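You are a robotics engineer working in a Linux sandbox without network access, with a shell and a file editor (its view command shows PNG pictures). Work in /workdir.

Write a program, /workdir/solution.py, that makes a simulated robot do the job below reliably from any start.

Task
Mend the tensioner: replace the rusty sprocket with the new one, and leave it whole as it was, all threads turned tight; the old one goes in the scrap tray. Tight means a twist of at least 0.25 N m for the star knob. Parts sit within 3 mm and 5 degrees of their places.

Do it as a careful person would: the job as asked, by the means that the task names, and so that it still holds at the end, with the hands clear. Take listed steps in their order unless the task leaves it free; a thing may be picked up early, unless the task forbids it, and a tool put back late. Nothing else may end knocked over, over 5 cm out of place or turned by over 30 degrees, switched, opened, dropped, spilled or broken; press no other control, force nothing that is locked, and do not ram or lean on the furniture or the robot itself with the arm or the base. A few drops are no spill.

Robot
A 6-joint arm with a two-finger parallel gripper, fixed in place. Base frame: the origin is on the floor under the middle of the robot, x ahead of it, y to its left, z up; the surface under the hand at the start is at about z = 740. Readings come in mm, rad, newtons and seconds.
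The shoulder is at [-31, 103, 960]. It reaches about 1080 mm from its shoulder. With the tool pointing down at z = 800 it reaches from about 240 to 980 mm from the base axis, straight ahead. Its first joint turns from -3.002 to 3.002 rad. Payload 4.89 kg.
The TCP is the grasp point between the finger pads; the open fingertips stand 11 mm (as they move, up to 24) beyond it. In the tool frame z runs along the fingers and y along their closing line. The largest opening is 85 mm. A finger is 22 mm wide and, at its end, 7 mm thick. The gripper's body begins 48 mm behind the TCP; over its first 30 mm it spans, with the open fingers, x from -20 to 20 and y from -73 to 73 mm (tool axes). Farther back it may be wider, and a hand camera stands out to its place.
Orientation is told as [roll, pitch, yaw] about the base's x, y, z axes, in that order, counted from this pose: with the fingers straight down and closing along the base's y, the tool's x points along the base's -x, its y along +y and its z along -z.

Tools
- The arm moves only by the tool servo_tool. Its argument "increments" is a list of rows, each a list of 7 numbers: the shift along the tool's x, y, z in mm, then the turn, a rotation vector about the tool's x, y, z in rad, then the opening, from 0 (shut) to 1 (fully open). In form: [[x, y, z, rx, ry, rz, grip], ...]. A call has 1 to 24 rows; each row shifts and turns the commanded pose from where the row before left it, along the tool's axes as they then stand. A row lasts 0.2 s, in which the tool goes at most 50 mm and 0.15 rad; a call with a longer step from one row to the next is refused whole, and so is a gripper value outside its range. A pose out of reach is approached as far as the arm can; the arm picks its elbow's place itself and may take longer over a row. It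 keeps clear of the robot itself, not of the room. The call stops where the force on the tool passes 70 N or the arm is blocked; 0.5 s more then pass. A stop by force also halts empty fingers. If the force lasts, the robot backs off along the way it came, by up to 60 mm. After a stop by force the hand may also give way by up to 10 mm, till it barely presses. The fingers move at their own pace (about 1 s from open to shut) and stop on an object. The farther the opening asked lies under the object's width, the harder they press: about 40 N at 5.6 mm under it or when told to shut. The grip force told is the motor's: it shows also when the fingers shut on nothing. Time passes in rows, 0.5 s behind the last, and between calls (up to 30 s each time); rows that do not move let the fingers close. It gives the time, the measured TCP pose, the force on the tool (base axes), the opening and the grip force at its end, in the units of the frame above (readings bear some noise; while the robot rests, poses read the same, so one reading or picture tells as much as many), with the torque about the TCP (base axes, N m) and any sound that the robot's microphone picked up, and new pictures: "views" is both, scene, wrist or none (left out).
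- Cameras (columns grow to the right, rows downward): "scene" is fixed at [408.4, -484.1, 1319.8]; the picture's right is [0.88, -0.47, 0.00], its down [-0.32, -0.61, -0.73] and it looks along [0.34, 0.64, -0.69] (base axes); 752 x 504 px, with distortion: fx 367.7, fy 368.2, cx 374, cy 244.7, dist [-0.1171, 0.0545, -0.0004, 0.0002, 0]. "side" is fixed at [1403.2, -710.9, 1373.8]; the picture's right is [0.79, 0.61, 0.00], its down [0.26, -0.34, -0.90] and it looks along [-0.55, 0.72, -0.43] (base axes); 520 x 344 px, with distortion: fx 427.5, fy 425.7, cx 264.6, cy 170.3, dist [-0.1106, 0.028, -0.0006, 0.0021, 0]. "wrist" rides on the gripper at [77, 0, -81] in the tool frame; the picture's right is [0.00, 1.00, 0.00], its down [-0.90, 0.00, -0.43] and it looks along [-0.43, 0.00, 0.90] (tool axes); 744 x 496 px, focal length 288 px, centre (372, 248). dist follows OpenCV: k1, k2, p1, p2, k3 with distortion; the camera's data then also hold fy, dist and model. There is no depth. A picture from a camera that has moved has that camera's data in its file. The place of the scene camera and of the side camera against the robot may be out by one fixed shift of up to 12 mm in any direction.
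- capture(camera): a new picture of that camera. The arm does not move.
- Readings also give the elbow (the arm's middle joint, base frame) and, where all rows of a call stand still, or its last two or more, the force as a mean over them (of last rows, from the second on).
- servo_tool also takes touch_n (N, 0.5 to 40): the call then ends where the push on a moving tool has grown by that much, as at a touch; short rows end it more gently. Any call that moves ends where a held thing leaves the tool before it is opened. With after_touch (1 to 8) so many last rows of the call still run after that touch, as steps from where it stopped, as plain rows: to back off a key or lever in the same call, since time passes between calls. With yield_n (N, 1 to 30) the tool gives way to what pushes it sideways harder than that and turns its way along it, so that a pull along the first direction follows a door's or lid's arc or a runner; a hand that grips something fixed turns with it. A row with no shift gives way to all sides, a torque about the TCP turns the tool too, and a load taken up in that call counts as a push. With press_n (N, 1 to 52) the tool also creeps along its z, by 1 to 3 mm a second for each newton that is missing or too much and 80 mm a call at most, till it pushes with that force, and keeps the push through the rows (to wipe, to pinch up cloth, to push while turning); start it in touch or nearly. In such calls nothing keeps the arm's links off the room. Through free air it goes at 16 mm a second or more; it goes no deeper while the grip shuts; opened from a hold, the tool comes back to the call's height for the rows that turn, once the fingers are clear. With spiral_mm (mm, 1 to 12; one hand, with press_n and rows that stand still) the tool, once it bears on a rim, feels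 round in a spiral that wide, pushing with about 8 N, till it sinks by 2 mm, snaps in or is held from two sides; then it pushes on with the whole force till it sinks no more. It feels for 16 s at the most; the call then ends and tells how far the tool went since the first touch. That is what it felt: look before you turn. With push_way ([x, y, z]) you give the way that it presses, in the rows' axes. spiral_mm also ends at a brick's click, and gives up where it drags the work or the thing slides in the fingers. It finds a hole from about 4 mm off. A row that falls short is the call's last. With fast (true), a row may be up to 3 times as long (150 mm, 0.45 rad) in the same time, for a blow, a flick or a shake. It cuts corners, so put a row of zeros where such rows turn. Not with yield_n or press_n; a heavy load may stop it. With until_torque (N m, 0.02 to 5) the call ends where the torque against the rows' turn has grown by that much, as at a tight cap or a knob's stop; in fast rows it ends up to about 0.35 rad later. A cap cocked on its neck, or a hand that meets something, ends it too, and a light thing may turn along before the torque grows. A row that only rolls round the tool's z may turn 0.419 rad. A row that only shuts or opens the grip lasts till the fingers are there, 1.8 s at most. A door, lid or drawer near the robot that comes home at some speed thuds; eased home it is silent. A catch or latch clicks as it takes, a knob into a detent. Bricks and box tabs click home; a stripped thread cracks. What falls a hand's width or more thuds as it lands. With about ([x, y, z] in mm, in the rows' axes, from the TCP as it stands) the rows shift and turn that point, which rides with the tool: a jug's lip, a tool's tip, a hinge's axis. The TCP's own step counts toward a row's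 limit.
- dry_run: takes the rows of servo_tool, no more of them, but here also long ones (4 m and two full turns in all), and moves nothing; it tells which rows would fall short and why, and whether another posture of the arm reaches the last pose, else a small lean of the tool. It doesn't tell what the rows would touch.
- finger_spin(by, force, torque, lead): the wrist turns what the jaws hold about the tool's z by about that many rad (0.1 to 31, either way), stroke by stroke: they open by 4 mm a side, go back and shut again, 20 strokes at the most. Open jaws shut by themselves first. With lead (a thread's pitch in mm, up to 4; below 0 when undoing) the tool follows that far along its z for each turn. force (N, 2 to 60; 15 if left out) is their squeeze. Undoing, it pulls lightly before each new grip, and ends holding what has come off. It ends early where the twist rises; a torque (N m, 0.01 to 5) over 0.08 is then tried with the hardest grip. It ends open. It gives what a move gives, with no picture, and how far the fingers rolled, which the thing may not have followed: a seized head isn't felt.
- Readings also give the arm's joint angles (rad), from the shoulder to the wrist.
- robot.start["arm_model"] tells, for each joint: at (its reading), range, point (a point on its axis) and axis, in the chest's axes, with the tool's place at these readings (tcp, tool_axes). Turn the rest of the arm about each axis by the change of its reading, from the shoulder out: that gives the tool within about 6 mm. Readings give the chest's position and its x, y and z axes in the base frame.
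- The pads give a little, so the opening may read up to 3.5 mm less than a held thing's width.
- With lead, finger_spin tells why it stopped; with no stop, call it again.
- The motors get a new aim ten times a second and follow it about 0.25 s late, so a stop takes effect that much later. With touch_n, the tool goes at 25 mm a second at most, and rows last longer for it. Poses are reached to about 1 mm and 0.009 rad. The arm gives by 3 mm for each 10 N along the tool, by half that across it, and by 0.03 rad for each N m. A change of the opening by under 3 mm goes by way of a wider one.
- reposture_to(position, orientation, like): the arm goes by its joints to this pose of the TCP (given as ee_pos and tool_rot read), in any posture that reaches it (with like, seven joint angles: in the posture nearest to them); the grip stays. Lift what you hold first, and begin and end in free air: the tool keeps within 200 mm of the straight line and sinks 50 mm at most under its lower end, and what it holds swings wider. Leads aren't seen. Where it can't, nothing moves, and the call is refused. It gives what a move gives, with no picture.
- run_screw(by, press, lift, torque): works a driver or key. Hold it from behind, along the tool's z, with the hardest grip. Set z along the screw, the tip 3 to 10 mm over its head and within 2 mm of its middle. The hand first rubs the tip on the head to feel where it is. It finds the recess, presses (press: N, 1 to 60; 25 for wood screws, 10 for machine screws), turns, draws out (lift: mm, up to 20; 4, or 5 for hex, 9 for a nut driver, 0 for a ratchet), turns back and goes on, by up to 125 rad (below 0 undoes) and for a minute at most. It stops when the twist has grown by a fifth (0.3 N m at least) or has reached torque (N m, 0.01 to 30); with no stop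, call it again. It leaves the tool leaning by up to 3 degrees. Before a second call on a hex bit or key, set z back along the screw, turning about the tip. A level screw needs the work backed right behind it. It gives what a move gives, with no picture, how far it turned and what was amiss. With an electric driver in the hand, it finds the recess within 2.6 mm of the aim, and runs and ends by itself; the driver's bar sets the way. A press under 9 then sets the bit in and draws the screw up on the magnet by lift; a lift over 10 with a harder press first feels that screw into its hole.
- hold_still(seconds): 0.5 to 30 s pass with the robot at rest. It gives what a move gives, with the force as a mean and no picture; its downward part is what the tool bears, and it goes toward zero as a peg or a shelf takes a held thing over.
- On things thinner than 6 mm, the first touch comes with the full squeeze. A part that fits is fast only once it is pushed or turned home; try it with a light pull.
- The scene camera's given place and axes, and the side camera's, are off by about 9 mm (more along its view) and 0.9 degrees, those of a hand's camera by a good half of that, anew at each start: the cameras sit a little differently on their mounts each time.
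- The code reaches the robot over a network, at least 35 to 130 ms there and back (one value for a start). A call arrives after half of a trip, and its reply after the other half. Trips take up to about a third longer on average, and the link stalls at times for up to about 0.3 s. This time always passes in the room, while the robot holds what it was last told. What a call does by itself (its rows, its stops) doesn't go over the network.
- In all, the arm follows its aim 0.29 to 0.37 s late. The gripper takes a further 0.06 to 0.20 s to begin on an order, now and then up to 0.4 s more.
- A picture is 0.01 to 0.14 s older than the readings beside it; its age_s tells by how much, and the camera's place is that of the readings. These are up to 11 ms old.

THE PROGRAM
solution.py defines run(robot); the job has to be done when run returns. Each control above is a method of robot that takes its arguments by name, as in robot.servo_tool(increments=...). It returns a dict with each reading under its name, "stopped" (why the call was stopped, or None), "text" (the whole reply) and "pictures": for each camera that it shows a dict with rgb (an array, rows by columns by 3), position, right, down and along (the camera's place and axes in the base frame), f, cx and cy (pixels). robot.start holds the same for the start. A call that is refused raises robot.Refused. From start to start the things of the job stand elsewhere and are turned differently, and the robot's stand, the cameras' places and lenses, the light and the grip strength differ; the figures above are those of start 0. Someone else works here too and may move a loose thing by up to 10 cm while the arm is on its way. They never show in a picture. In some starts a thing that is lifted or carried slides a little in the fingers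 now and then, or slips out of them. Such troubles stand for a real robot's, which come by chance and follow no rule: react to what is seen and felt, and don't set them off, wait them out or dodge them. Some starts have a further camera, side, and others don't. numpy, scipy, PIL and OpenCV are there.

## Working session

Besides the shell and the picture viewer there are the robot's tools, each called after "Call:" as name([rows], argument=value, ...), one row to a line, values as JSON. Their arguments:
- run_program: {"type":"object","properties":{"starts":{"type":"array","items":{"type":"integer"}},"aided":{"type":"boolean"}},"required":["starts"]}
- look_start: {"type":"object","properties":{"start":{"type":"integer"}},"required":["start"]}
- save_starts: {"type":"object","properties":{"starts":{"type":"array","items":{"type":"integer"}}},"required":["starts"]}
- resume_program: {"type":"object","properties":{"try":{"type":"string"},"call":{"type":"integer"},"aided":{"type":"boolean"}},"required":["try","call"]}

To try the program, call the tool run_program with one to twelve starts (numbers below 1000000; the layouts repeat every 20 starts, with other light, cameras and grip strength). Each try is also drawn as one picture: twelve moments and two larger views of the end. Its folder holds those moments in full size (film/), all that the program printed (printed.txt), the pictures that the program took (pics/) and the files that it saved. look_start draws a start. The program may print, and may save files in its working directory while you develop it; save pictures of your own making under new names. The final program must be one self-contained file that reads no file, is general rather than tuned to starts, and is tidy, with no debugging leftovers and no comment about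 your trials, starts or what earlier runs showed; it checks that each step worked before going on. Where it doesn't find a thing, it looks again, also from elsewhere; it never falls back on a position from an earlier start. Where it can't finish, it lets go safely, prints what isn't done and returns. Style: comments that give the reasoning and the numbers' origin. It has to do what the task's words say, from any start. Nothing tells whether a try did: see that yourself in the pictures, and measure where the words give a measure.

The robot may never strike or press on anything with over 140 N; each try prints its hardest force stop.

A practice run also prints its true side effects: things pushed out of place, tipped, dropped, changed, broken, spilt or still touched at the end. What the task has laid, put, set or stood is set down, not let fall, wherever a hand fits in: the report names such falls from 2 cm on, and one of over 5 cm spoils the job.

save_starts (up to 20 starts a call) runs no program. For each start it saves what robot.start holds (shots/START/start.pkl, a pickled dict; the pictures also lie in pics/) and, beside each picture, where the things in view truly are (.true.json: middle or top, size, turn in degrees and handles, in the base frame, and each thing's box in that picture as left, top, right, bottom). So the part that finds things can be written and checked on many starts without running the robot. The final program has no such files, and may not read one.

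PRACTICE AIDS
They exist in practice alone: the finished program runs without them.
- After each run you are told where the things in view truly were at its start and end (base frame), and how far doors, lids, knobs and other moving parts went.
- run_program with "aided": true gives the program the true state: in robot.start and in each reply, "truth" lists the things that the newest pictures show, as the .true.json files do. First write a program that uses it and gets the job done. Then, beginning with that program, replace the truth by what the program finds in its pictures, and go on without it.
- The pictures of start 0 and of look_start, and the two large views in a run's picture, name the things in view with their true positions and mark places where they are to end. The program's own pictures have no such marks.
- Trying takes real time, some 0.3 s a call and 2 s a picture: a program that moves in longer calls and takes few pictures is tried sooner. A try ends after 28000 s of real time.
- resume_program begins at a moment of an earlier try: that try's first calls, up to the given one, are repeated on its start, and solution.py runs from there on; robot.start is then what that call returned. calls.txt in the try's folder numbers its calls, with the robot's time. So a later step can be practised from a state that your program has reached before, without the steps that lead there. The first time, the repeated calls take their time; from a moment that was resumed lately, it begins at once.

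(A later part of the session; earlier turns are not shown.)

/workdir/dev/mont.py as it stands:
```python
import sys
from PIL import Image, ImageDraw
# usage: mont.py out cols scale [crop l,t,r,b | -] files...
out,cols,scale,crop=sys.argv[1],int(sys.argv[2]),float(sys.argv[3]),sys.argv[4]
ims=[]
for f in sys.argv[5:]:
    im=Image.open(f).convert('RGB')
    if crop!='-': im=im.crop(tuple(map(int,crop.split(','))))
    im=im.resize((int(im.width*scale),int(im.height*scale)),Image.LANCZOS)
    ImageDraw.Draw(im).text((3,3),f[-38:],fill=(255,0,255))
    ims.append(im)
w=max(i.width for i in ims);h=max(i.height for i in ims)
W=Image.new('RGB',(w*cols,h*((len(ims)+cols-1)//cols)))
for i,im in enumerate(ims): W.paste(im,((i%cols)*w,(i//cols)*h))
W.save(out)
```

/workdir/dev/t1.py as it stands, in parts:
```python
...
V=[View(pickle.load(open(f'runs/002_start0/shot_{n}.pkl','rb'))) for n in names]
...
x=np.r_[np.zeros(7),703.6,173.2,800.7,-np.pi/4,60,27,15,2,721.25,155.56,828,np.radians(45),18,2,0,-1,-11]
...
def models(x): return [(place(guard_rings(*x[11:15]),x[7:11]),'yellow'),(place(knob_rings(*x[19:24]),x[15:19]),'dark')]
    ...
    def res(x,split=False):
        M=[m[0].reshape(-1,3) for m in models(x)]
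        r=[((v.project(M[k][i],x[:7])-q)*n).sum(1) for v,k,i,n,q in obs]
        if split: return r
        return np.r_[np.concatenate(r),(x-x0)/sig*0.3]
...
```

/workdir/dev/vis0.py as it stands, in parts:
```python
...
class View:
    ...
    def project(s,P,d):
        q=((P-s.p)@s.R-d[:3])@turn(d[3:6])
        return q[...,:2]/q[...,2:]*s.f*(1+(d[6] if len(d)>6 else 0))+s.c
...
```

```bash
cd /workdir; cat >> dev/t1.py <<'EOF'
R0=np.diag([-1.,1.,-1.])
for v,nm in zip(V,names):
    T=Rotation.from_euler('xyz',v.pic['tool_rot']).as_matrix()@R0
    A=[];b=[]
    for (vv,k,i,n,q),r in zip(obs,res(x,True)):
        if vv is v and k==0: A.append(n); b.append(r)
    A=np.vstack(A);b=np.concatenate(b); g=np.abs(b)<1
    s=np.linalg.lstsq(A[g],b[g],rcond=None)[0]
    print(nm,T.T@(v.p-v.pic['ee_pos']),(T.T@v.R)[:,2],v.pic['age_s'],'shift px',s,np.std(b[g]-A[g]@s))
ims=[]
for v in V[1:]:
    im=cv2.resize(v.rgb[150:400,250:560].astype(np.uint8),None,fx=2.5,fy=2.5,interpolation=cv2.INTER_CUBIC) if v is not V[-1] else cv2.resize(v.rgb[0:250,200:510].astype(np.uint8),None,fx=2.5,fy=2.5,interpolation=cv2.INTER_CUBIC)
    o=np.array([250,150]) if v is not V[-1] else np.array([200,0])
    M=[m[0].reshape(-1,3) for m in models(x)]
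    for vv,k,i,n,q in obs:
        if vv is v:
            for p in v.project(M[k][i],x[:7]): cv2.circle(im,tuple(np.round(((p-o+.5)*2.5-.5)*4).astype(int)),4,(255,0,255),-1,shift=2)
    ims.append(im)
cv2.imwrite('v/a.png',np.vstack([np.hstack(ims[i:i+2]) for i in (0,4)])[:,:,::-1])
EOF
python3 dev/t1.py 1e-5
```

```text
cam [-1.63   1.395 -8.453] [0.094 1.019 0.591] -5.955405950463323e-08
guard [702.927 173.156 800.926] -44.95671847691161 [59.592 26.964 14.111  0.746]
knob [720.693 155.334 828.   ] 44.780154512323655 [ 17.496   1.986   0.01   -2.696 -13.079]
[(123, 0.14, -0.02), (99, 0.25, 0.19), (111, 0.39, -0.13), (100, 0.41, 0.11), (89, 0.13, 0.04), (95, 0.28, 0.09), (139, 0.14, 0.01), (93, 0.2, -0.02), (136, 0.14, -0.04), (95, 0.25, -0.01), (75, 0.18, -0.02), (68, 1.14, -1.14), (114, 0.09, 0.02), (81, 0.21, -0.08)]
b [ 77.675  -0.186 -81.868] [-0.43  -0.001  0.903] 0.045 shift px [0.212 0.082] 0.28726316839430016
c [ 77.454  -0.015 -82.011] [-0.43   0.     0.903] 0.031 shift px [ 0.146 -0.308] 0.35363405477685944
d [ 77.57    0.37  -81.599] [-0.431  0.     0.902] 0.041 shift px [-0.226  0.045] 0.30227516794694487
e [ 76.77    0.606 -81.952] [-0.43  -0.     0.903] 0.044 shift px [-0.088  0.121] 0.24104643777688964
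f [ 76.889  -0.622 -82.007] [-0.429  0.002  0.903] 0.042 shift px [-0.013  0.06 ] 0.22284828948676091
g [ 77.366   0.145 -81.9  ] [-0.431  0.001  0.902] 0.02 shift px [-0.246  0.057] 0.3008314434762087
h [ 77.563   0.216 -82.327] [-0.431  0.     0.903] 0.04 shift px [-0.003  0.026] 0.27618877603757386
```

View /workdir/v/a.png

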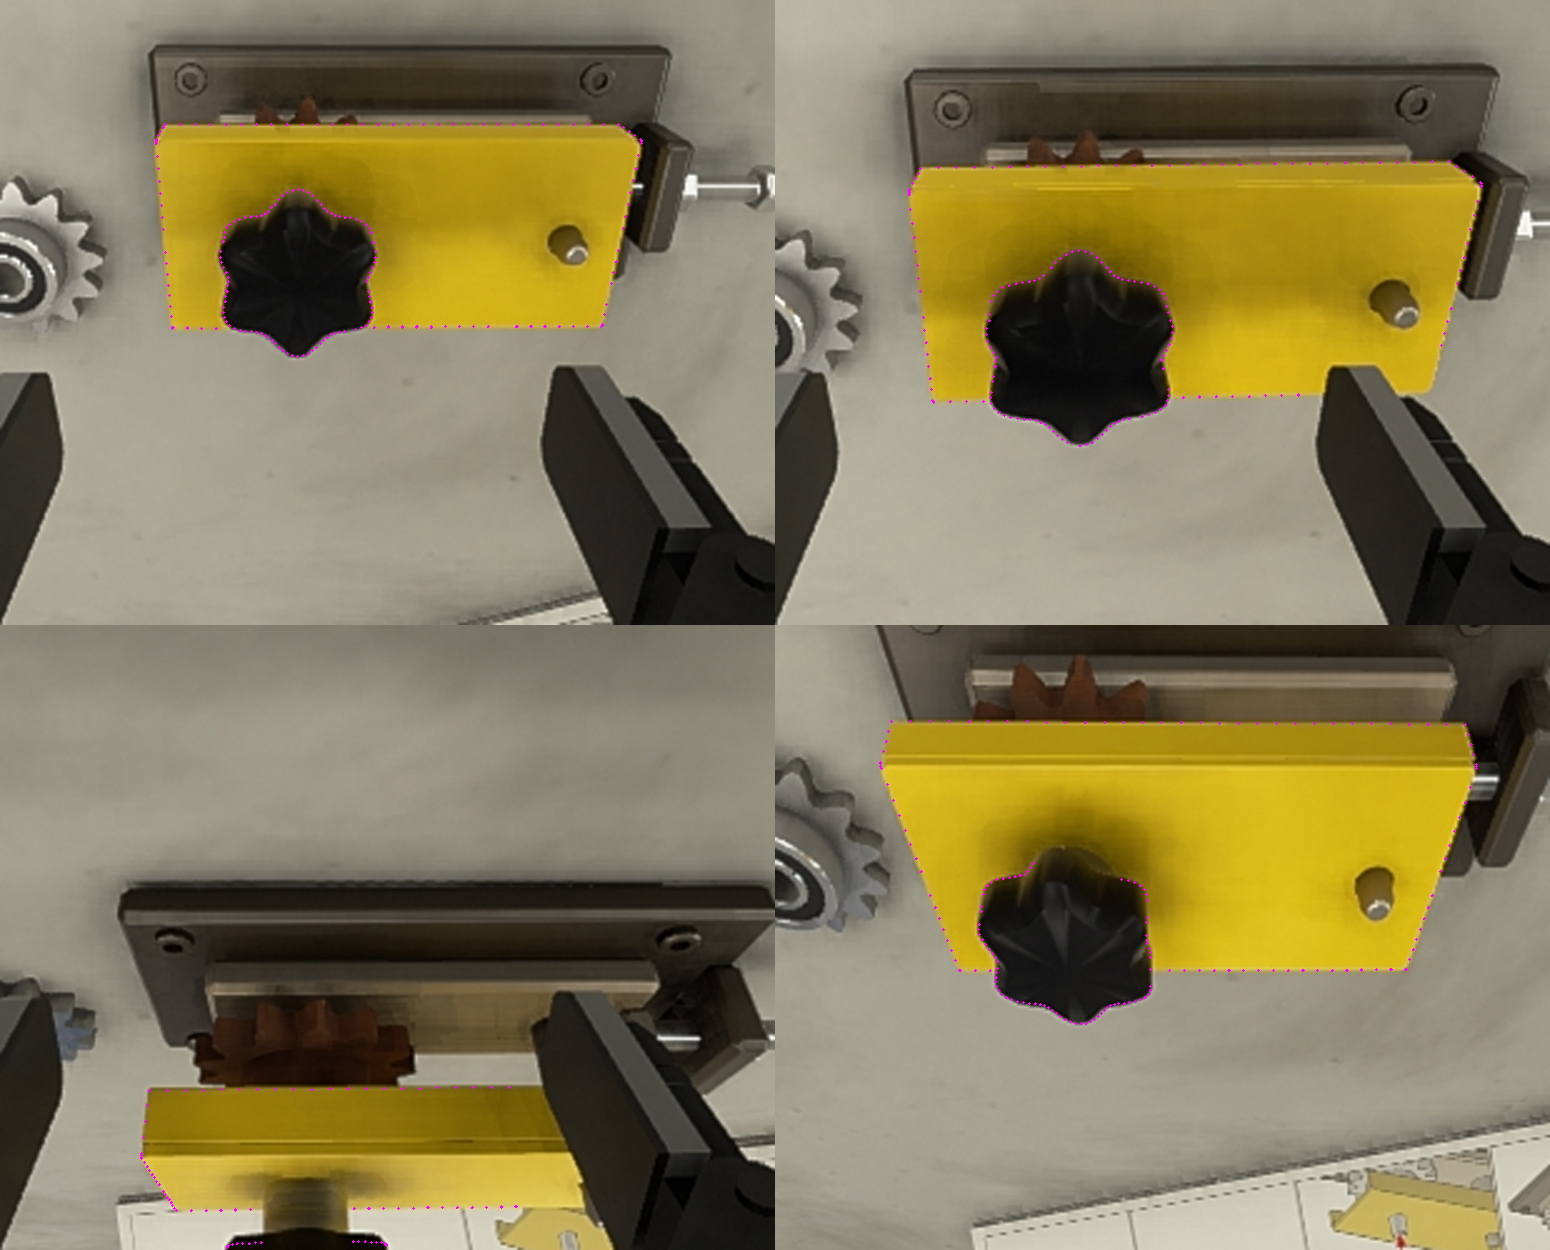

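```bash
cd /workdir; cat > dev/t2.py <<'EOF'
import sys,glob; sys.path.insert(0,'dev')
from vis0 import *
np.set_printoptions(precision=2,suppress=True,linewidth=150)
R0=np.diag([-1.,1.,-1.])
fs=sorted(glob.glob('runs/00[2457]*/shot_*.pkl'))
A=[];b=[];S=[]
for f in fs:
    p=pickle.load(open(f,'rb')); T=Rotation.from_euler('xyz',p['tool_rot']).as_matrix()@R0
    A.append(np.c_[T,np.eye(3)]); b.append(p['position']-np.array(p['ee_pos'])); S.append((f,p['ee_pos'],p['tool_rot'][2]))
x=np.linalg.lstsq(np.vstack(A),np.concatenate(b),rcond=None)[0]; print(x)
for a,bb,s in list(zip(A,b,S))[::3]: print(s[0][5:],s[1],s[2],bb-a@x)
for s in range(0,20,3):
    d=pickle.load(open(f'shots/{s}/start.pkl','rb')); p=d['pictures']['wrist'];T=Rotation.from_euler('xyz',d['tool_rot']).as_matrix()@R0
    print(s,T.T@(p['position']-d['ee_pos']),p['f'],(T.T@np.array([p['right'],p['down'],p['along']]).T)[:,2]*100)
EOF
python3 dev/t2.py
```

```text
[ 76.92  -0.05 -81.91  -0.47  -0.4   -0.12]
002_start0/shot_a.pkl [599.3, 149.7, 1009.0] 0.784 [-0.17  0.25 -0.03]
002_start0/shot_d.pkl [721.3, 154.7, 850.2] 0.784 [-0.29  0.24 -0.19]
002_start0/shot_g.pkl [671.7, 105.2, 800.1] 0.791 [ 0.06  0.26 -0.1 ]
002_start0/shot_j.pkl [813.1, 111.0, 789.8] 0.784 [ 0.15 -0.11  0.03]
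004_start0/shot_g1.pkl [703.5, 172.7, 850.2] 2.353 [ 0.12 -0.2   0.06]
004_start0/shot_g4.pkl [703.7, 172.6, 807.7] -0.791 [ 0.19  0.06 -0.  ]
004_start0/shot_g7.pkl [576.3, 117.1, 762.1] -0.791 [0.09 0.16 0.2 ]
004_start0/shot_k0.pkl [720.9, 155.9, 892.4] 2.695 [-0.08  0.04 -0.27]
004_start0/shot_k3.pkl [657.7, 35.9, 777.8] 0.789 [ 0.02 -0.16 -0.19]
004_start0/shot_s0.pkl [721.3, 156.4, 849.9] -0.79 [-0.18 -0.19 -0.16]
004_start0/shot_s3.pkl [701.5, 136.1, 809.7] 0.785 [-0.06  0.18 -0.06]
005_start0/shot_a2.pkl [702.6, 136.6, 811.3] 0.78 [ 0.05 -0.13  0.24]
005_start0/shot_c1.pkl [721.6, 155.5, 813.4] 0.789 [ 0.14  0.11 -0.09]
005_start0/shot_c4.pkl [700.2, -6.9, 767.4] 0.789 [ 0.36 -0.08  0.16]
005_start0/shot_r0.pkl [722.1, 156.7, 850.2] 0.789 [ 0.05 -0.1   0.11]
005_start0/shot_r3.pkl [722.4, 155.6, 859.5] 0.789 [-0.15 -0.2  -0.19]
005_start0/shot_r6.pkl [926.8, -6.6, 860.4] 0.789 [ 0.08  0.21 -0.14]
007_start0/shot_c1.pkl [721.9, 155.4, 859.8] 0.784 [-0.32 -0.01 -0.11]
007_start0/shot_g2.pkl [704.1, 172.4, 809.0] -0.782 [-0.18  0.11 -0.13]
0 [ 77.4   -0.35 -82.  ] 287.9 [-43.08   0.06  90.24]
3 [ 76.7   0.6 -81.9] 287.9 [-43.01   0.12  90.28]
6 [ 77.    -0.48 -81.9 ] 287.9 [-42.98   0.05  90.29]
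9 [ 76.3   0.2 -81.8] 287.9 [-43.19  -0.01  90.19]
12 [ 77.2  -0.4 -81.9] 287.9 [-43.09   0.13  90.24]
15 [ 77.1  -0.7 -81.8] 287.9 [-43.09   0.03  90.24]
18 [ 77.6   0.6 -81.7] 287.9 [-42.99  -0.1   90.29]
```

```bash
cd /workdir; python3 dev/mont.py v/a.png 5 0.42 - shots/{0..19}/pics/000_wrist.png; python3 - <<'EOF'
import pickle,numpy as np,cv2
for s in range(20):
    d=pickle.load(open(f'/workdir/shots/{s}/start.pkl','rb')); im=d['pictures']['wrist']['rgb'].astype(np.float32)
    g=im.mean(2); sat=(im.max(2)-im.min(2))/(im.max(2)+1); m=(sat<0.25)&(g>0.6*np.percentile(g,90))
    n=g-cv2.GaussianBlur(g,(0,0),1.5)
    print(s,np.median(im[m],0),round(float(np.median(np.abs(n[m]))*1.48),2),np.median(im[470:490,350:390].reshape(-1,3),0),end=' | ' if s%2==0 else '\n')
EOF
```

```text
0 [173. 169. 151.] 0.9 [45. 44. 39.] | 1 [150. 146. 136.] 0.83 [34. 32. 30.]
2 [160. 147. 127.] 0.87 [31. 28. 23.] | 3 [174. 164. 146.] 1.03 [196. 185. 165.]
4 [138. 139. 136.] 0.84 [161. 170. 169.] | 5 [143. 143. 135.] 0.82 [207. 206. 197.]
6 [148. 151. 145.] 0.85 [153. 154. 150.] | 7 [173. 163. 147.] 0.98 [25. 22. 19.]
8 [227. 219. 202.] 1.01 [230. 222. 205.] | 9 [156. 154. 147.] 1.02 [26. 25. 24.]
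10 [208. 196. 176.] 0.98 [32. 29. 24.] | 11 [190. 186. 178.] 1.04 [115. 110. 102.]
12 [155. 148. 135.] 0.99 [33. 31. 28.] | 13 [166. 161. 144.] 0.79 [31. 30. 25.]
14 [155. 152. 141.] 0.92 [35. 35. 33.] | 15 [138. 141. 136.] 0.88 [138. 132. 116.]
16 [186. 170. 150.] 0.86 [36. 32. 27.] | 17 [160. 159. 151.] 1.03 [32. 31. 31.]
18 [166. 152. 136.] 1.03 [32. 28. 25.] | 19 [186. 183. 163.] 1.01 [33. 31. 26.]
```

View /workdir/v/a.png

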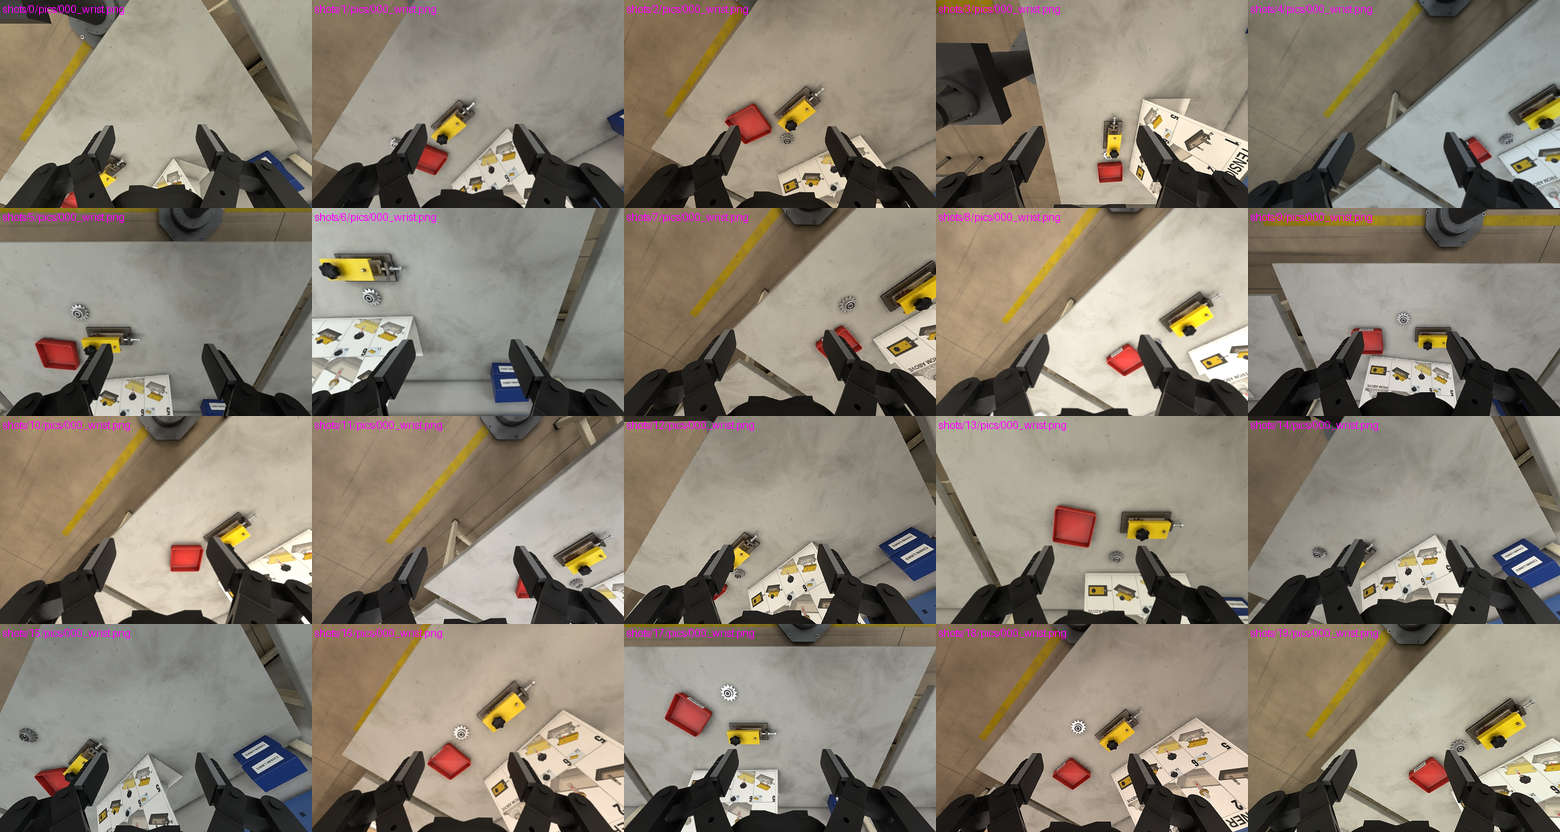

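```bash
cd /workdir; cat > dev/p1.py <<'EOF'
import cv2
import numpy as np
from scipy.ndimage import gaussian_filter1d
from scipy.optimize import least_squares
from scipy.spatial.transform import Rotation

UP = np.array([0.0, 0.0, 1.0])
FINGERS_DOWN = np.diag([-1.0, 1.0, -1.0])  # the tool's axes at roll = pitch = yaw = 0
FULL_OPENING = 85.0


# ---------------------------------------------------------------- poses (4 x 4 matrices)

def turn(vector):
    return Rotation.from_rotvec(vector).as_matrix()


def pose(place, axes=np.eye(3)):
    matrix = np.eye(4)
    matrix[:3, :3], matrix[:3, 3] = axes, place
    return matrix


def upright(xy, z, yaw=0.0):
    return pose([xy[0], xy[1], z], turn(yaw * UP))


def nudged(matrix, change):
    """The pose shifted by change[:3] and turned by change[3:], both in its own axes."""
    return matrix @ pose(change[:3], turn(change[3:]))


def apply(matrix, points):
    return np.asarray(points, float) @ matrix[:3, :3].T + matrix[:3, 3]


def inverse(matrix):
    return np.linalg.inv(matrix)


def yaw_of(matrix):
    return np.arctan2(matrix[1, 0], matrix[0, 0])


def heading(angle):
    return np.array([np.cos(angle), np.sin(angle)])


def wrap(angle, period=2 * np.pi):
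    return (angle + period / 2) % period - period / 2


def distance(a, b):
    """Distance on the floor plan."""
    return float(np.hypot(a[0] - b[0], a[1] - b[1]))


def tool_pose(reply):
    axes = Rotation.from_euler("xyz", reply["tool_rot"]).as_matrix() @ FINGERS_DOWN
    return pose(reply["ee_pos"], axes)


def camera_pose(picture):
    axes = np.array([picture["right"], picture["down"], picture["along"]], float).T
    return pose(picture["position"], Rotation.from_matrix(axes).as_matrix())


def tip_reach(opening):
    """How far the fingertips stand beyond the TCP.

    They swing on a 57 mm link, which gives the stated 11 mm when open and 24 mm when shut.
    """
    return np.sqrt(56.85 ** 2 - (opening / 2 - 5.44) ** 2) - 32.1


# ---------------------------------------------------------------- pictures

class View:
    """One picture as a pinhole camera, with colours scaled so that the grey bench reads 1."""

    def __init__(self, picture, mount, tool=np.eye(4), opening=None):
        rgb, self.f = picture["rgb"], picture["f"]
        self.centre = np.array([picture["cx"], picture["cy"]])
        if picture.get("dist") is not None:
            given, ideal = (np.array([[self.f, 0, self.centre[0]], [0, fy, self.centre[1]], [0, 0, 1]])
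                            for fy in (picture.get("fy", self.f), self.f))
            rgb = cv2.undistort(rgb, given, np.array(picture["dist"], float), None, ideal)
        rgb = rgb.astype(np.float32)
        self.mount, self.tool, self.opening = mount, tool, opening
        self.size = np.array(rgb.shape[1::-1])
        sample = rgb[::4, ::4].reshape(-1, 3)
        grey = sample[np.ptp(sample, axis=1) < 0.3 * sample.max(axis=1)]
        grey = grey[grey.sum(axis=1) >= 0.6 * np.percentile(grey.sum(axis=1), 90)]
        self.rgb = rgb / np.median(grey, axis=0)
        r, g, b = cv2.split(self.rgb)
        self.channels = {"light": (r + g + b) / 3, "dark": 1 - np.maximum(np.maximum(r, g), b),
                         "yellow": np.minimum(r, g) - b, "red": r - np.maximum(g, b)}
        self.hand = self.hand_mask()

    @property
    def camera(self):
        return self.tool @ self.mount

    def project(self, points, mount=None):
        local = apply(inverse(self.camera if mount is None else self.tool @ mount), points)
        return local[..., :2] / np.maximum(local[..., 2:], 1.0) * self.f + self.centre

    def on_plane(self, pixels, z):
        """Where the rays through these pixels meet the level z (far away if they never do)."""
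        rays = np.c_[(np.reshape(pixels, (-1, 2)) - self.centre) / self.f, np.ones(np.size(pixels) // 2)]
        rays, eye = rays @ self.camera[:3, :3].T, self.camera[:3, 3]
        return eye + rays * ((z - eye[2]) / np.minimum(rays[:, 2], -1e-3))[:, None]

    def hand_mask(self):
        """The pixels that the gripper covers: its pads, finger links and palm as padded boxes."""
        mask = np.zeros(self.size[::-1], np.uint8)
        if self.opening is None:
            return mask
        half, tip = self.opening / 2, tip_reach(self.opening)
        # Each piece joins two rectangles, given as (z, half width in x, inner y, outer y).
        pieces = [((tip + 1.5, 12.5, half - 1, half + 9), (tip - 36, 14, half - 1, half + 20)),
                  ((tip - 33, 21, half - 1, half + 26), (-62, 21, min(half, 12) - 3, 76)),
                  ((-46, 22, 0, 42), (-62, 38, 0, 42))]
        for side in (-1, 1):
            for piece in pieces:
                corners = [(sx * x, side * y, z) for z, x, *ys in piece for y in ys for sx in (-1, 1)]
                pixels = np.clip(self.project(apply(self.tool, corners)), -3000, 3000)
                cv2.fillConvexPoly(mask, cv2.convexHull(pixels.astype(np.int32)), 1)
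        return mask

    def inside(self, pixels):
        return np.all((pixels > 3) & (pixels < self.size - 4), axis=-1)

    def clear(self, pixels):
        """Which of these pixels lie in the picture and off the gripper."""
        index = np.clip(np.round(pixels), 0, self.size - 1).astype(int)
        return self.inside(pixels) & (self.hand[index[..., 1], index[..., 0]] == 0)

    def sample(self, channel, pixels):
        image = self.rgb if channel == "rgb" else self.channels[channel]
        grid = np.atleast_3d(pixels.T).T.astype(np.float32) if pixels.ndim == 2 else pixels.astype(np.float32)
        values = cv2.remap(image, grid[..., 0], grid[..., 1], cv2.INTER_LINEAR, borderMode=cv2.BORDER_REPLICATE)
        return values[0] if pixels.ndim == 2 else values

    def plan(self, channel, centre, z, half, step):
        """The level z seen from straight above: values, which of them are valid, and their places."""
        ticks = np.arange(-half, half + step / 2, step)
        x, y = np.meshgrid(centre[0] + ticks, centre[1] + ticks)
        points = np.dstack([x, y, np.full_like(x, z)])
        pixels = self.project(points)
        return self.sample(channel, pixels), self.clear(pixels), points[..., :2]

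    def patches(self, colour):
        """Outlines (pixels) of the yellow or red patches."""
        hue = cv2.cvtColor(self.rgb, cv2.COLOR_RGB2HSV)[..., 0]
        right_hue = np.abs(wrap(hue - {"yellow": 52, "red": 0}[colour], 360)) < 14
        strong = self.channels[colour] > np.maximum(0.12, 0.35 * self.rgb.max(axis=2))
        mask = cv2.morphologyEx((right_hue & strong).astype(np.uint8), cv2.MORPH_CLOSE, np.ones((3, 3)))
        contours, _ = cv2.findContours(mask, cv2.RETR_EXTERNAL, cv2.CHAIN_APPROX_NONE)
        return [c[:, 0].astype(float) for c in contours if cv2.contourArea(c) > 30]

    def edges_near(self, channel, sign, pixels, normals, reach):
        """The steepest step within reach along each normal, and its slope (bench brightness a pixel).

        sign is -1 if the channel falls along the normal, 1 if it rises, 0 if it may do either.
        """
        ticks = np.arange(-reach - 1.5, reach + 1.51, 0.25)
        profile = self.sample(channel, pixels[:, None] + ticks[None, :, None] * normals[:, None])
        slope = 4 * gaussian_filter1d(profile, 2.5, axis=1, order=1, mode="nearest")
        slope = slope * sign if sign else np.abs(slope)
        peak = np.zeros_like(slope)
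        peak[:, 1:-1] = np.where((slope[:, 1:-1] >= slope[:, 2:]) & (slope[:, 1:-1] > slope[:, :-2]),
                                 slope[:, 1:-1], 0)
        best = np.argmax((peak * np.exp(-0.5 * (ticks / reach) ** 2))[:, 2:-2], axis=1) + 2
        rows = np.arange(len(best))
        before, at, after = (slope[rows, best + k] for k in (-1, 0, 1))
        fine = np.clip(0.5 * (before - after) / np.minimum(before - 2 * at + after, -1e-9), -1, 1)
        return pixels + normals * (ticks[best] + 0.25 * fine)[:, None], peak[rows, best]


# ---------------------------------------------------------------- shapes and their fit to pictures

def circle(radius, z, count=60):
    angles = np.linspace(0, 2 * np.pi, count, endpoint=False)
    return np.c_[radius * np.cos(angles), radius * np.sin(angles), np.full(count, z)]


class Rim:
    """A round edge on a part's upper side; sign tells how the channel changes outward across it."""

    def __init__(self, radius, z, sign, least, channel="light"):
        self.radius, self.z, self.sign, self.least, self.channel = radius, z, sign, least, channel
        self.points = circle(radius, z)

    def visible(self, view, at):
        pixels = view.project(apply(at, self.points))
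        along = np.roll(pixels, -1, axis=0) - np.roll(pixels, 1, axis=0)
        normals = np.c_[along[:, 1], -along[:, 0]] / (np.linalg.norm(along, axis=1)[:, None] + 1e-9)
        return self.points, normals * np.sign(np.sum(normals * (pixels - pixels.mean(axis=0))))


class Outline:
    """The silhouette of a one-coloured solid, lofted through closed sections of equal point count."""

    sign = -1

    def __init__(self, sections, channel, least):
        self.sections, self.channel, self.least = np.array(sections), channel, least
        self.points = self.sections.reshape(-1, 3)

    def visible(self, view, at):
        fine = 4  # the solid is drawn at four times the picture's resolution
        pixels = np.clip(view.project(apply(at, self.sections)), -100, view.size + 100)
        pixels = (pixels - np.floor(pixels.min(axis=(0, 1))) + 4) * fine
        corners = np.round(pixels * 16).astype(np.int32)
        drawn = np.zeros((pixels.max(axis=(0, 1))[::-1] + 4 * fine).astype(int), np.uint8)
        walls = [quad for a, b in zip(corners, corners[1:])
                 for quad in np.stack([a, np.roll(a, 1, axis=0), np.roll(b, 1, axis=0), b], axis=1)]
        for face in [*corners, *walls]:
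            cv2.fillPoly(drawn, [face], 1, shift=4)
        depth = cv2.distanceTransform(drawn, cv2.DIST_L2, 3)
        soft = cv2.GaussianBlur(drawn.astype(np.float32), (0, 0), fine)
        x, y = np.round(pixels.reshape(-1, 2)).astype(int).T
        outward = np.c_[soft[y, x - 1] - soft[y, x + 1], soft[y - 1, x] - soft[y + 1, x]]
        steep = np.linalg.norm(outward, axis=1)
        keep = (depth[y, x] < 1.5) & (steep > 0.12)
        return self.points[keep], outward[keep] / steep[keep, None]


def match(shape, at, view, reach):
    """For each edge of a shape: its points in sight, their normals, the steps found, which are real."""
    matches = []
    for edge in shape:
        points, normals = edge.visible(view, at)
        placed = apply(at, points)
        pixels = view.project(placed)
        seen = view.clear(pixels)
        if view.opening is not None and edge.channel != "dark":
            # The camera sits between the fingers' planes, so they hide nothing that is between them.
            local = apply(inverse(view.tool), placed)
            seen |= view.inside(pixels) & (np.abs(local[:, 1]) < view.opening / 2 + 0.5) & (local[:, 0] > -75)
        if seen.any():
            found, slope = view.edges_near(edge.channel, edge.sign, pixels[seen], normals[seen], reach)
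            matches.append((points[seen], normals[seen], found, slope > edge.least))
    return matches


def support(shape, at, view):
    """The share of the shape's edge points in sight that have a real step within a pixel."""
    hits = [real & (np.linalg.norm(view.project(apply(at, points)) - found, axis=1) < 1.0)
            for points, _, found, real in match(shape, at, view, 1.5)]
    return float(np.sum([h.sum() for h in hits]) / max(sum(map(len, hits)), 50))


def fit(items, views, reaches, mount_play=None):
    """Moves each (shape, pose, play) of items till its edges lie on those of the views.

    play holds the likely size of the pose's six errors (mm, rad), 0 for those that are known.
    With mount_play the hand camera's mount is fitted too, and put into the views.
    """
    plays = np.array([play for _, _, play in items] + [mount_play or [0] * 6], float)
    loose, mount = plays > 0, views[0].mount

    def unpack(x):
        changes = np.zeros_like(plays)
        changes[loose] = x * plays[loose]
        return [nudged(item[1], c) for item, c in zip(items, changes)], nudged(mount, changes[-1])

    def misfit(x, pairs):
        poses, new_mount = unpack(x)
        gaps = [np.sum((view.project(apply(poses[k], points), new_mount) - found) * normals, axis=1)
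                for view, k, points, normals, found in pairs]
        return np.concatenate(gaps + [0.3 * x])  # an edge is good to about 0.3 pixels

    x = np.zeros(loose.sum())
    poses = unpack(x)[0]
    for reach in reaches:
        pairs = [(view, k, points[real], normals[real], found[real])
                 for view in views for k, item in enumerate(items)
                 for points, normals, found, real in match(item[0], poses[k], view, reach)]
        x = least_squares(misfit, x, args=(pairs,), loss="cauchy", f_scale=max(reach / 5, 0.4), max_nfev=25).x
        poses, new_mount = unpack(x)
        for view in views:
            view.mount = new_mount
    return poses


def guard_shape(length=119.3, width=54.0, height=14.6, sheet=2.6):
    """A U channel with its open side down, along x, the origin under its middle."""
    half = ([(y, height - sheet) for y in np.linspace(0, width / 2 - sheet, 9)[1:]]
            + [(width / 2 - sheet, 0.5)] + [(width / 2, z) for z in np.linspace(0.5, height - 0.7, 5)]
            + [(y, height) for y in np.linspace(width / 2 - 0.7, 0, 9)[:-1]])
    profile = half + [(-y, z) for y, z in reversed(half)]
    return [Outline([[(x, y, z) for y, z in profile] for x in np.linspace(-length / 2, length / 2, 31)],
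                    "yellow", 0.05)]


def knob_shape():
    """A six-lobed head, a lobe along x, on a round boss."""
    lobes = 17.5 + 2.0 * np.cos(6 * np.linspace(0, 2 * np.pi, 96, endpoint=False))
    head = [circle(lobes, z, 96) for z in (24.6, 19.4, 14.2)]
    return [Outline(head + [circle(9.5, z, 96) for z in (14.2, 0.0)], "dark", 0.04)]
EOF
cat > dev/t3.py <<'EOF'
import sys,glob,pickle,time; sys.path.insert(0,'dev')
from p1 import *
np.set_printoptions(precision=3,suppress=True,linewidth=150)
def load(f,mount=None):
    p=pickle.load(open(f,'rb')); T=tool_pose(p)
    return View(p,inverse(T)@camera_pose(p) if mount is None else mount,T,p['width'])
def draw(v,items,box=None,s=3):
    im=np.clip(v.rgb*170,0,255).astype(np.uint8); im[v.hand>0]=im[v.hand>0]*[1,1,1]+np.array([0,25,0],np.uint8)
    if box is None:
        c=v.project(items[0][1][:3,3]+10*UP); c=np.clip(c,[70,70],v.size-70); box=(int(c[0])-70,int(c[1])-70,int(c[0])+70,int(c[1])+70)
    im=cv2.resize(im[box[1]:box[3],box[0]:box[2]],None,fx=s,fy=s,interpolation=cv2.INTER_CUBIC)
    for sh,at in items:
        for pts,n,f,real in match(sh,at,v,1.5):
            for p in v.project(apply(at,pts)): cv2.circle(im,tuple(np.round(((p-box[:2]+.5)*s-.5)*4).astype(int)),3,(255,0,255),-1,shift=2)
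    return im
def sheet(ims,cols,out='v/a.png'):
    ims=ims+[ims[0]*0]*(-len(ims)%cols)
    cv2.imwrite(out,np.vstack([np.hstack(ims[i:i+cols]) for i in range(0,len(ims),cols)])[:,:,::-1])
if __name__=='__main__':
    V=[load('runs/002_start0/shot_b.pkl')]; V+=[load(f'runs/002_start0/shot_{n}.pkl',V[0].mount) for n in 'cdefgh']
    t=time.time()
    G,K=fit([(guard_shape(),upright([703,173],786,-np.pi/4),[10,10,10,0,0,.1]),(knob_shape(),upright([721,155],800.7,np.pi/4),[10,10,10,0,0,.3])],V,[12,8,5,3,2,2],[5,5,5,.01,.01,.01])
    print(time.time()-t,G[:3,3],np.degrees(yaw_of(G)),K[:3,3],np.degrees(yaw_of(K)),[(round(support(guard_shape(),G,v),2),round(support(knob_shape(),K,v),2)) for v in V])
    M=V[0].mount; print(M); pickle.dump(M,open('dev/mount0.pkl','wb'))
    # radial profiles
    def prof(f,c,z):
        v=load(f,M); rs=np.arange(3,20,0.1); P=np.array([circle(r,z,90)+[c[0],c[1],0] for r in rs]); pr=np.median(v.sample('light',v.project(P)),axis=1); g=np.gradient(gaussian_filter1d(pr,2))*10
        print(f[5:],[(round(rs[i],1),round(float(g[i]),2)) for i in range(1,len(g)-1) if abs(g[i])>0.05 and abs(g[i])>=max(abs(g[i-1]),abs(g[i+1]))])
    NS=[Rim(8.5,20,-1,.05),Rim(14,20,1,.05)]
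    W=[load(f'runs/002_start0/shot_{n}.pkl',M) for n in 'cdefi']
    S,=fit([(NS,upright([813,111],740),[3,3,3,0,0,0])],W,[3,2,2]); print(S[:3,3])
    for n in 'ie': prof(f'runs/002_start0/shot_{n}.pkl',S[:2,3],S[2,3]+20)
    CS=[Rim(6.2,12,0,.02),Rim(11,12,0,.02)]
    X=[load(f'runs/005_start0/shot_{n}.pkl',M) for n in ['c5','c6']]
    C,=fit([(CS,upright([700.2,-7],740),[3,3,3,0,0,0])],X,[3,2,2]); print(C[:3,3])
    for n in ['c5','c6']: prof(f'runs/005_start0/shot_{n}.pkl',C[:2,3],C[2,3]+12)
    prof('runs/005_start0/shot_r2.pkl',K[:2,3],786)
    prof('runs/005_start0/shot_a1.pkl',K[:2,3],766)
    prof('runs/004_start0/shot_s2.pkl',K[:2,3],798)
    prof('runs/004_start0/shot_g7.pkl',np.array([576.3,117.7])+heading(-np.pi/4)*25,754.6)
    prof('runs/004_start0/shot_g7.pkl',np.array([576.3,117.7])-heading(-np.pi/4)*45,754.6)
    ims=[]
    for f in ['002_start0/shot_b','005_start0/shot_c2','005_start0/shot_r3','004_start0/shot_g5']:
        v=load(f'runs/{f}.pkl',M); ims.append(draw(v,[],(0,0,744,496),1))
    sheet(ims,2)
EOF
python3 dev/t3.py | sed 's/np.float64//g'
```

```text
2.017918348312378 [703.477 173.485 786.21 ] -45.16886192925532 [721.119 155.647 800.877] 44.75451170751515 [(0.91, 0.99), (0.91, 0.87), (0.86, 0.88), (0.93, 0.88), (0.87, 0.94), (0.9, 0.62), (0.81, 0.95)]
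[[ -0.005  -0.904  -0.427  79.105]
 [  1.     -0.012   0.013  -0.686]
 [ -0.017  -0.427   0.904 -90.497]
 [  0.      0.      0.      1.   ]]
[812.314 110.837 739.741]
002_start0/shot_i.pkl [((4.6), -0.09), ((5.6), 0.23), ((6.6), 0.41), ((8.9), -0.76), ((13.4), 0.76), ((14.9), 0.06), ((16.9), -0.25)]
002_start0/shot_e.pkl [((3.4), 0.07), ((6.6), 1.15), ((8.7), -1.2), ((9.8), 0.05), ((12.6), -0.05), ((13.6), 1.19), ((16.5), -0.15), ((17.1), 0.18)]
[700.104  -7.217 739.828]
005_start0/shot_c5.pkl [((6.2), 0.85), ((10.9), -0.66)]
005_start0/shot_c6.pkl [((6.2), 0.78), ((11.0), -0.49)]
005_start0/shot_r2.pkl [((3.9), -0.07), ((6.6), 0.18), ((7.2), 0.22), ((9.0), -0.56), ((12.4), -0.06), ((13.4), 0.2), ((16.8), 0.06)]
005_start0/shot_a1.pkl [((5.8), -0.14), ((6.5), 0.18), ((8.8), 0.05), ((10.7), 0.21), ((12.1), -0.28), ((13.2), 0.11), ((16.2), 0.08), ((16.7), 0.08)]
004_start0/shot_s2.pkl [((3.2), -0.14), ((4.6), -0.48), ((6.5), 0.53), ((10.3), 0.17), ((10.9), -0.29), ((16.4), -0.53)]
004_start0/shot_g7.pkl [((4.3), 0.41), ((5.4), 0.63), ((6.6), 0.05)]
004_start0/shot_g7.pkl [((4.5), 0.53)]
```

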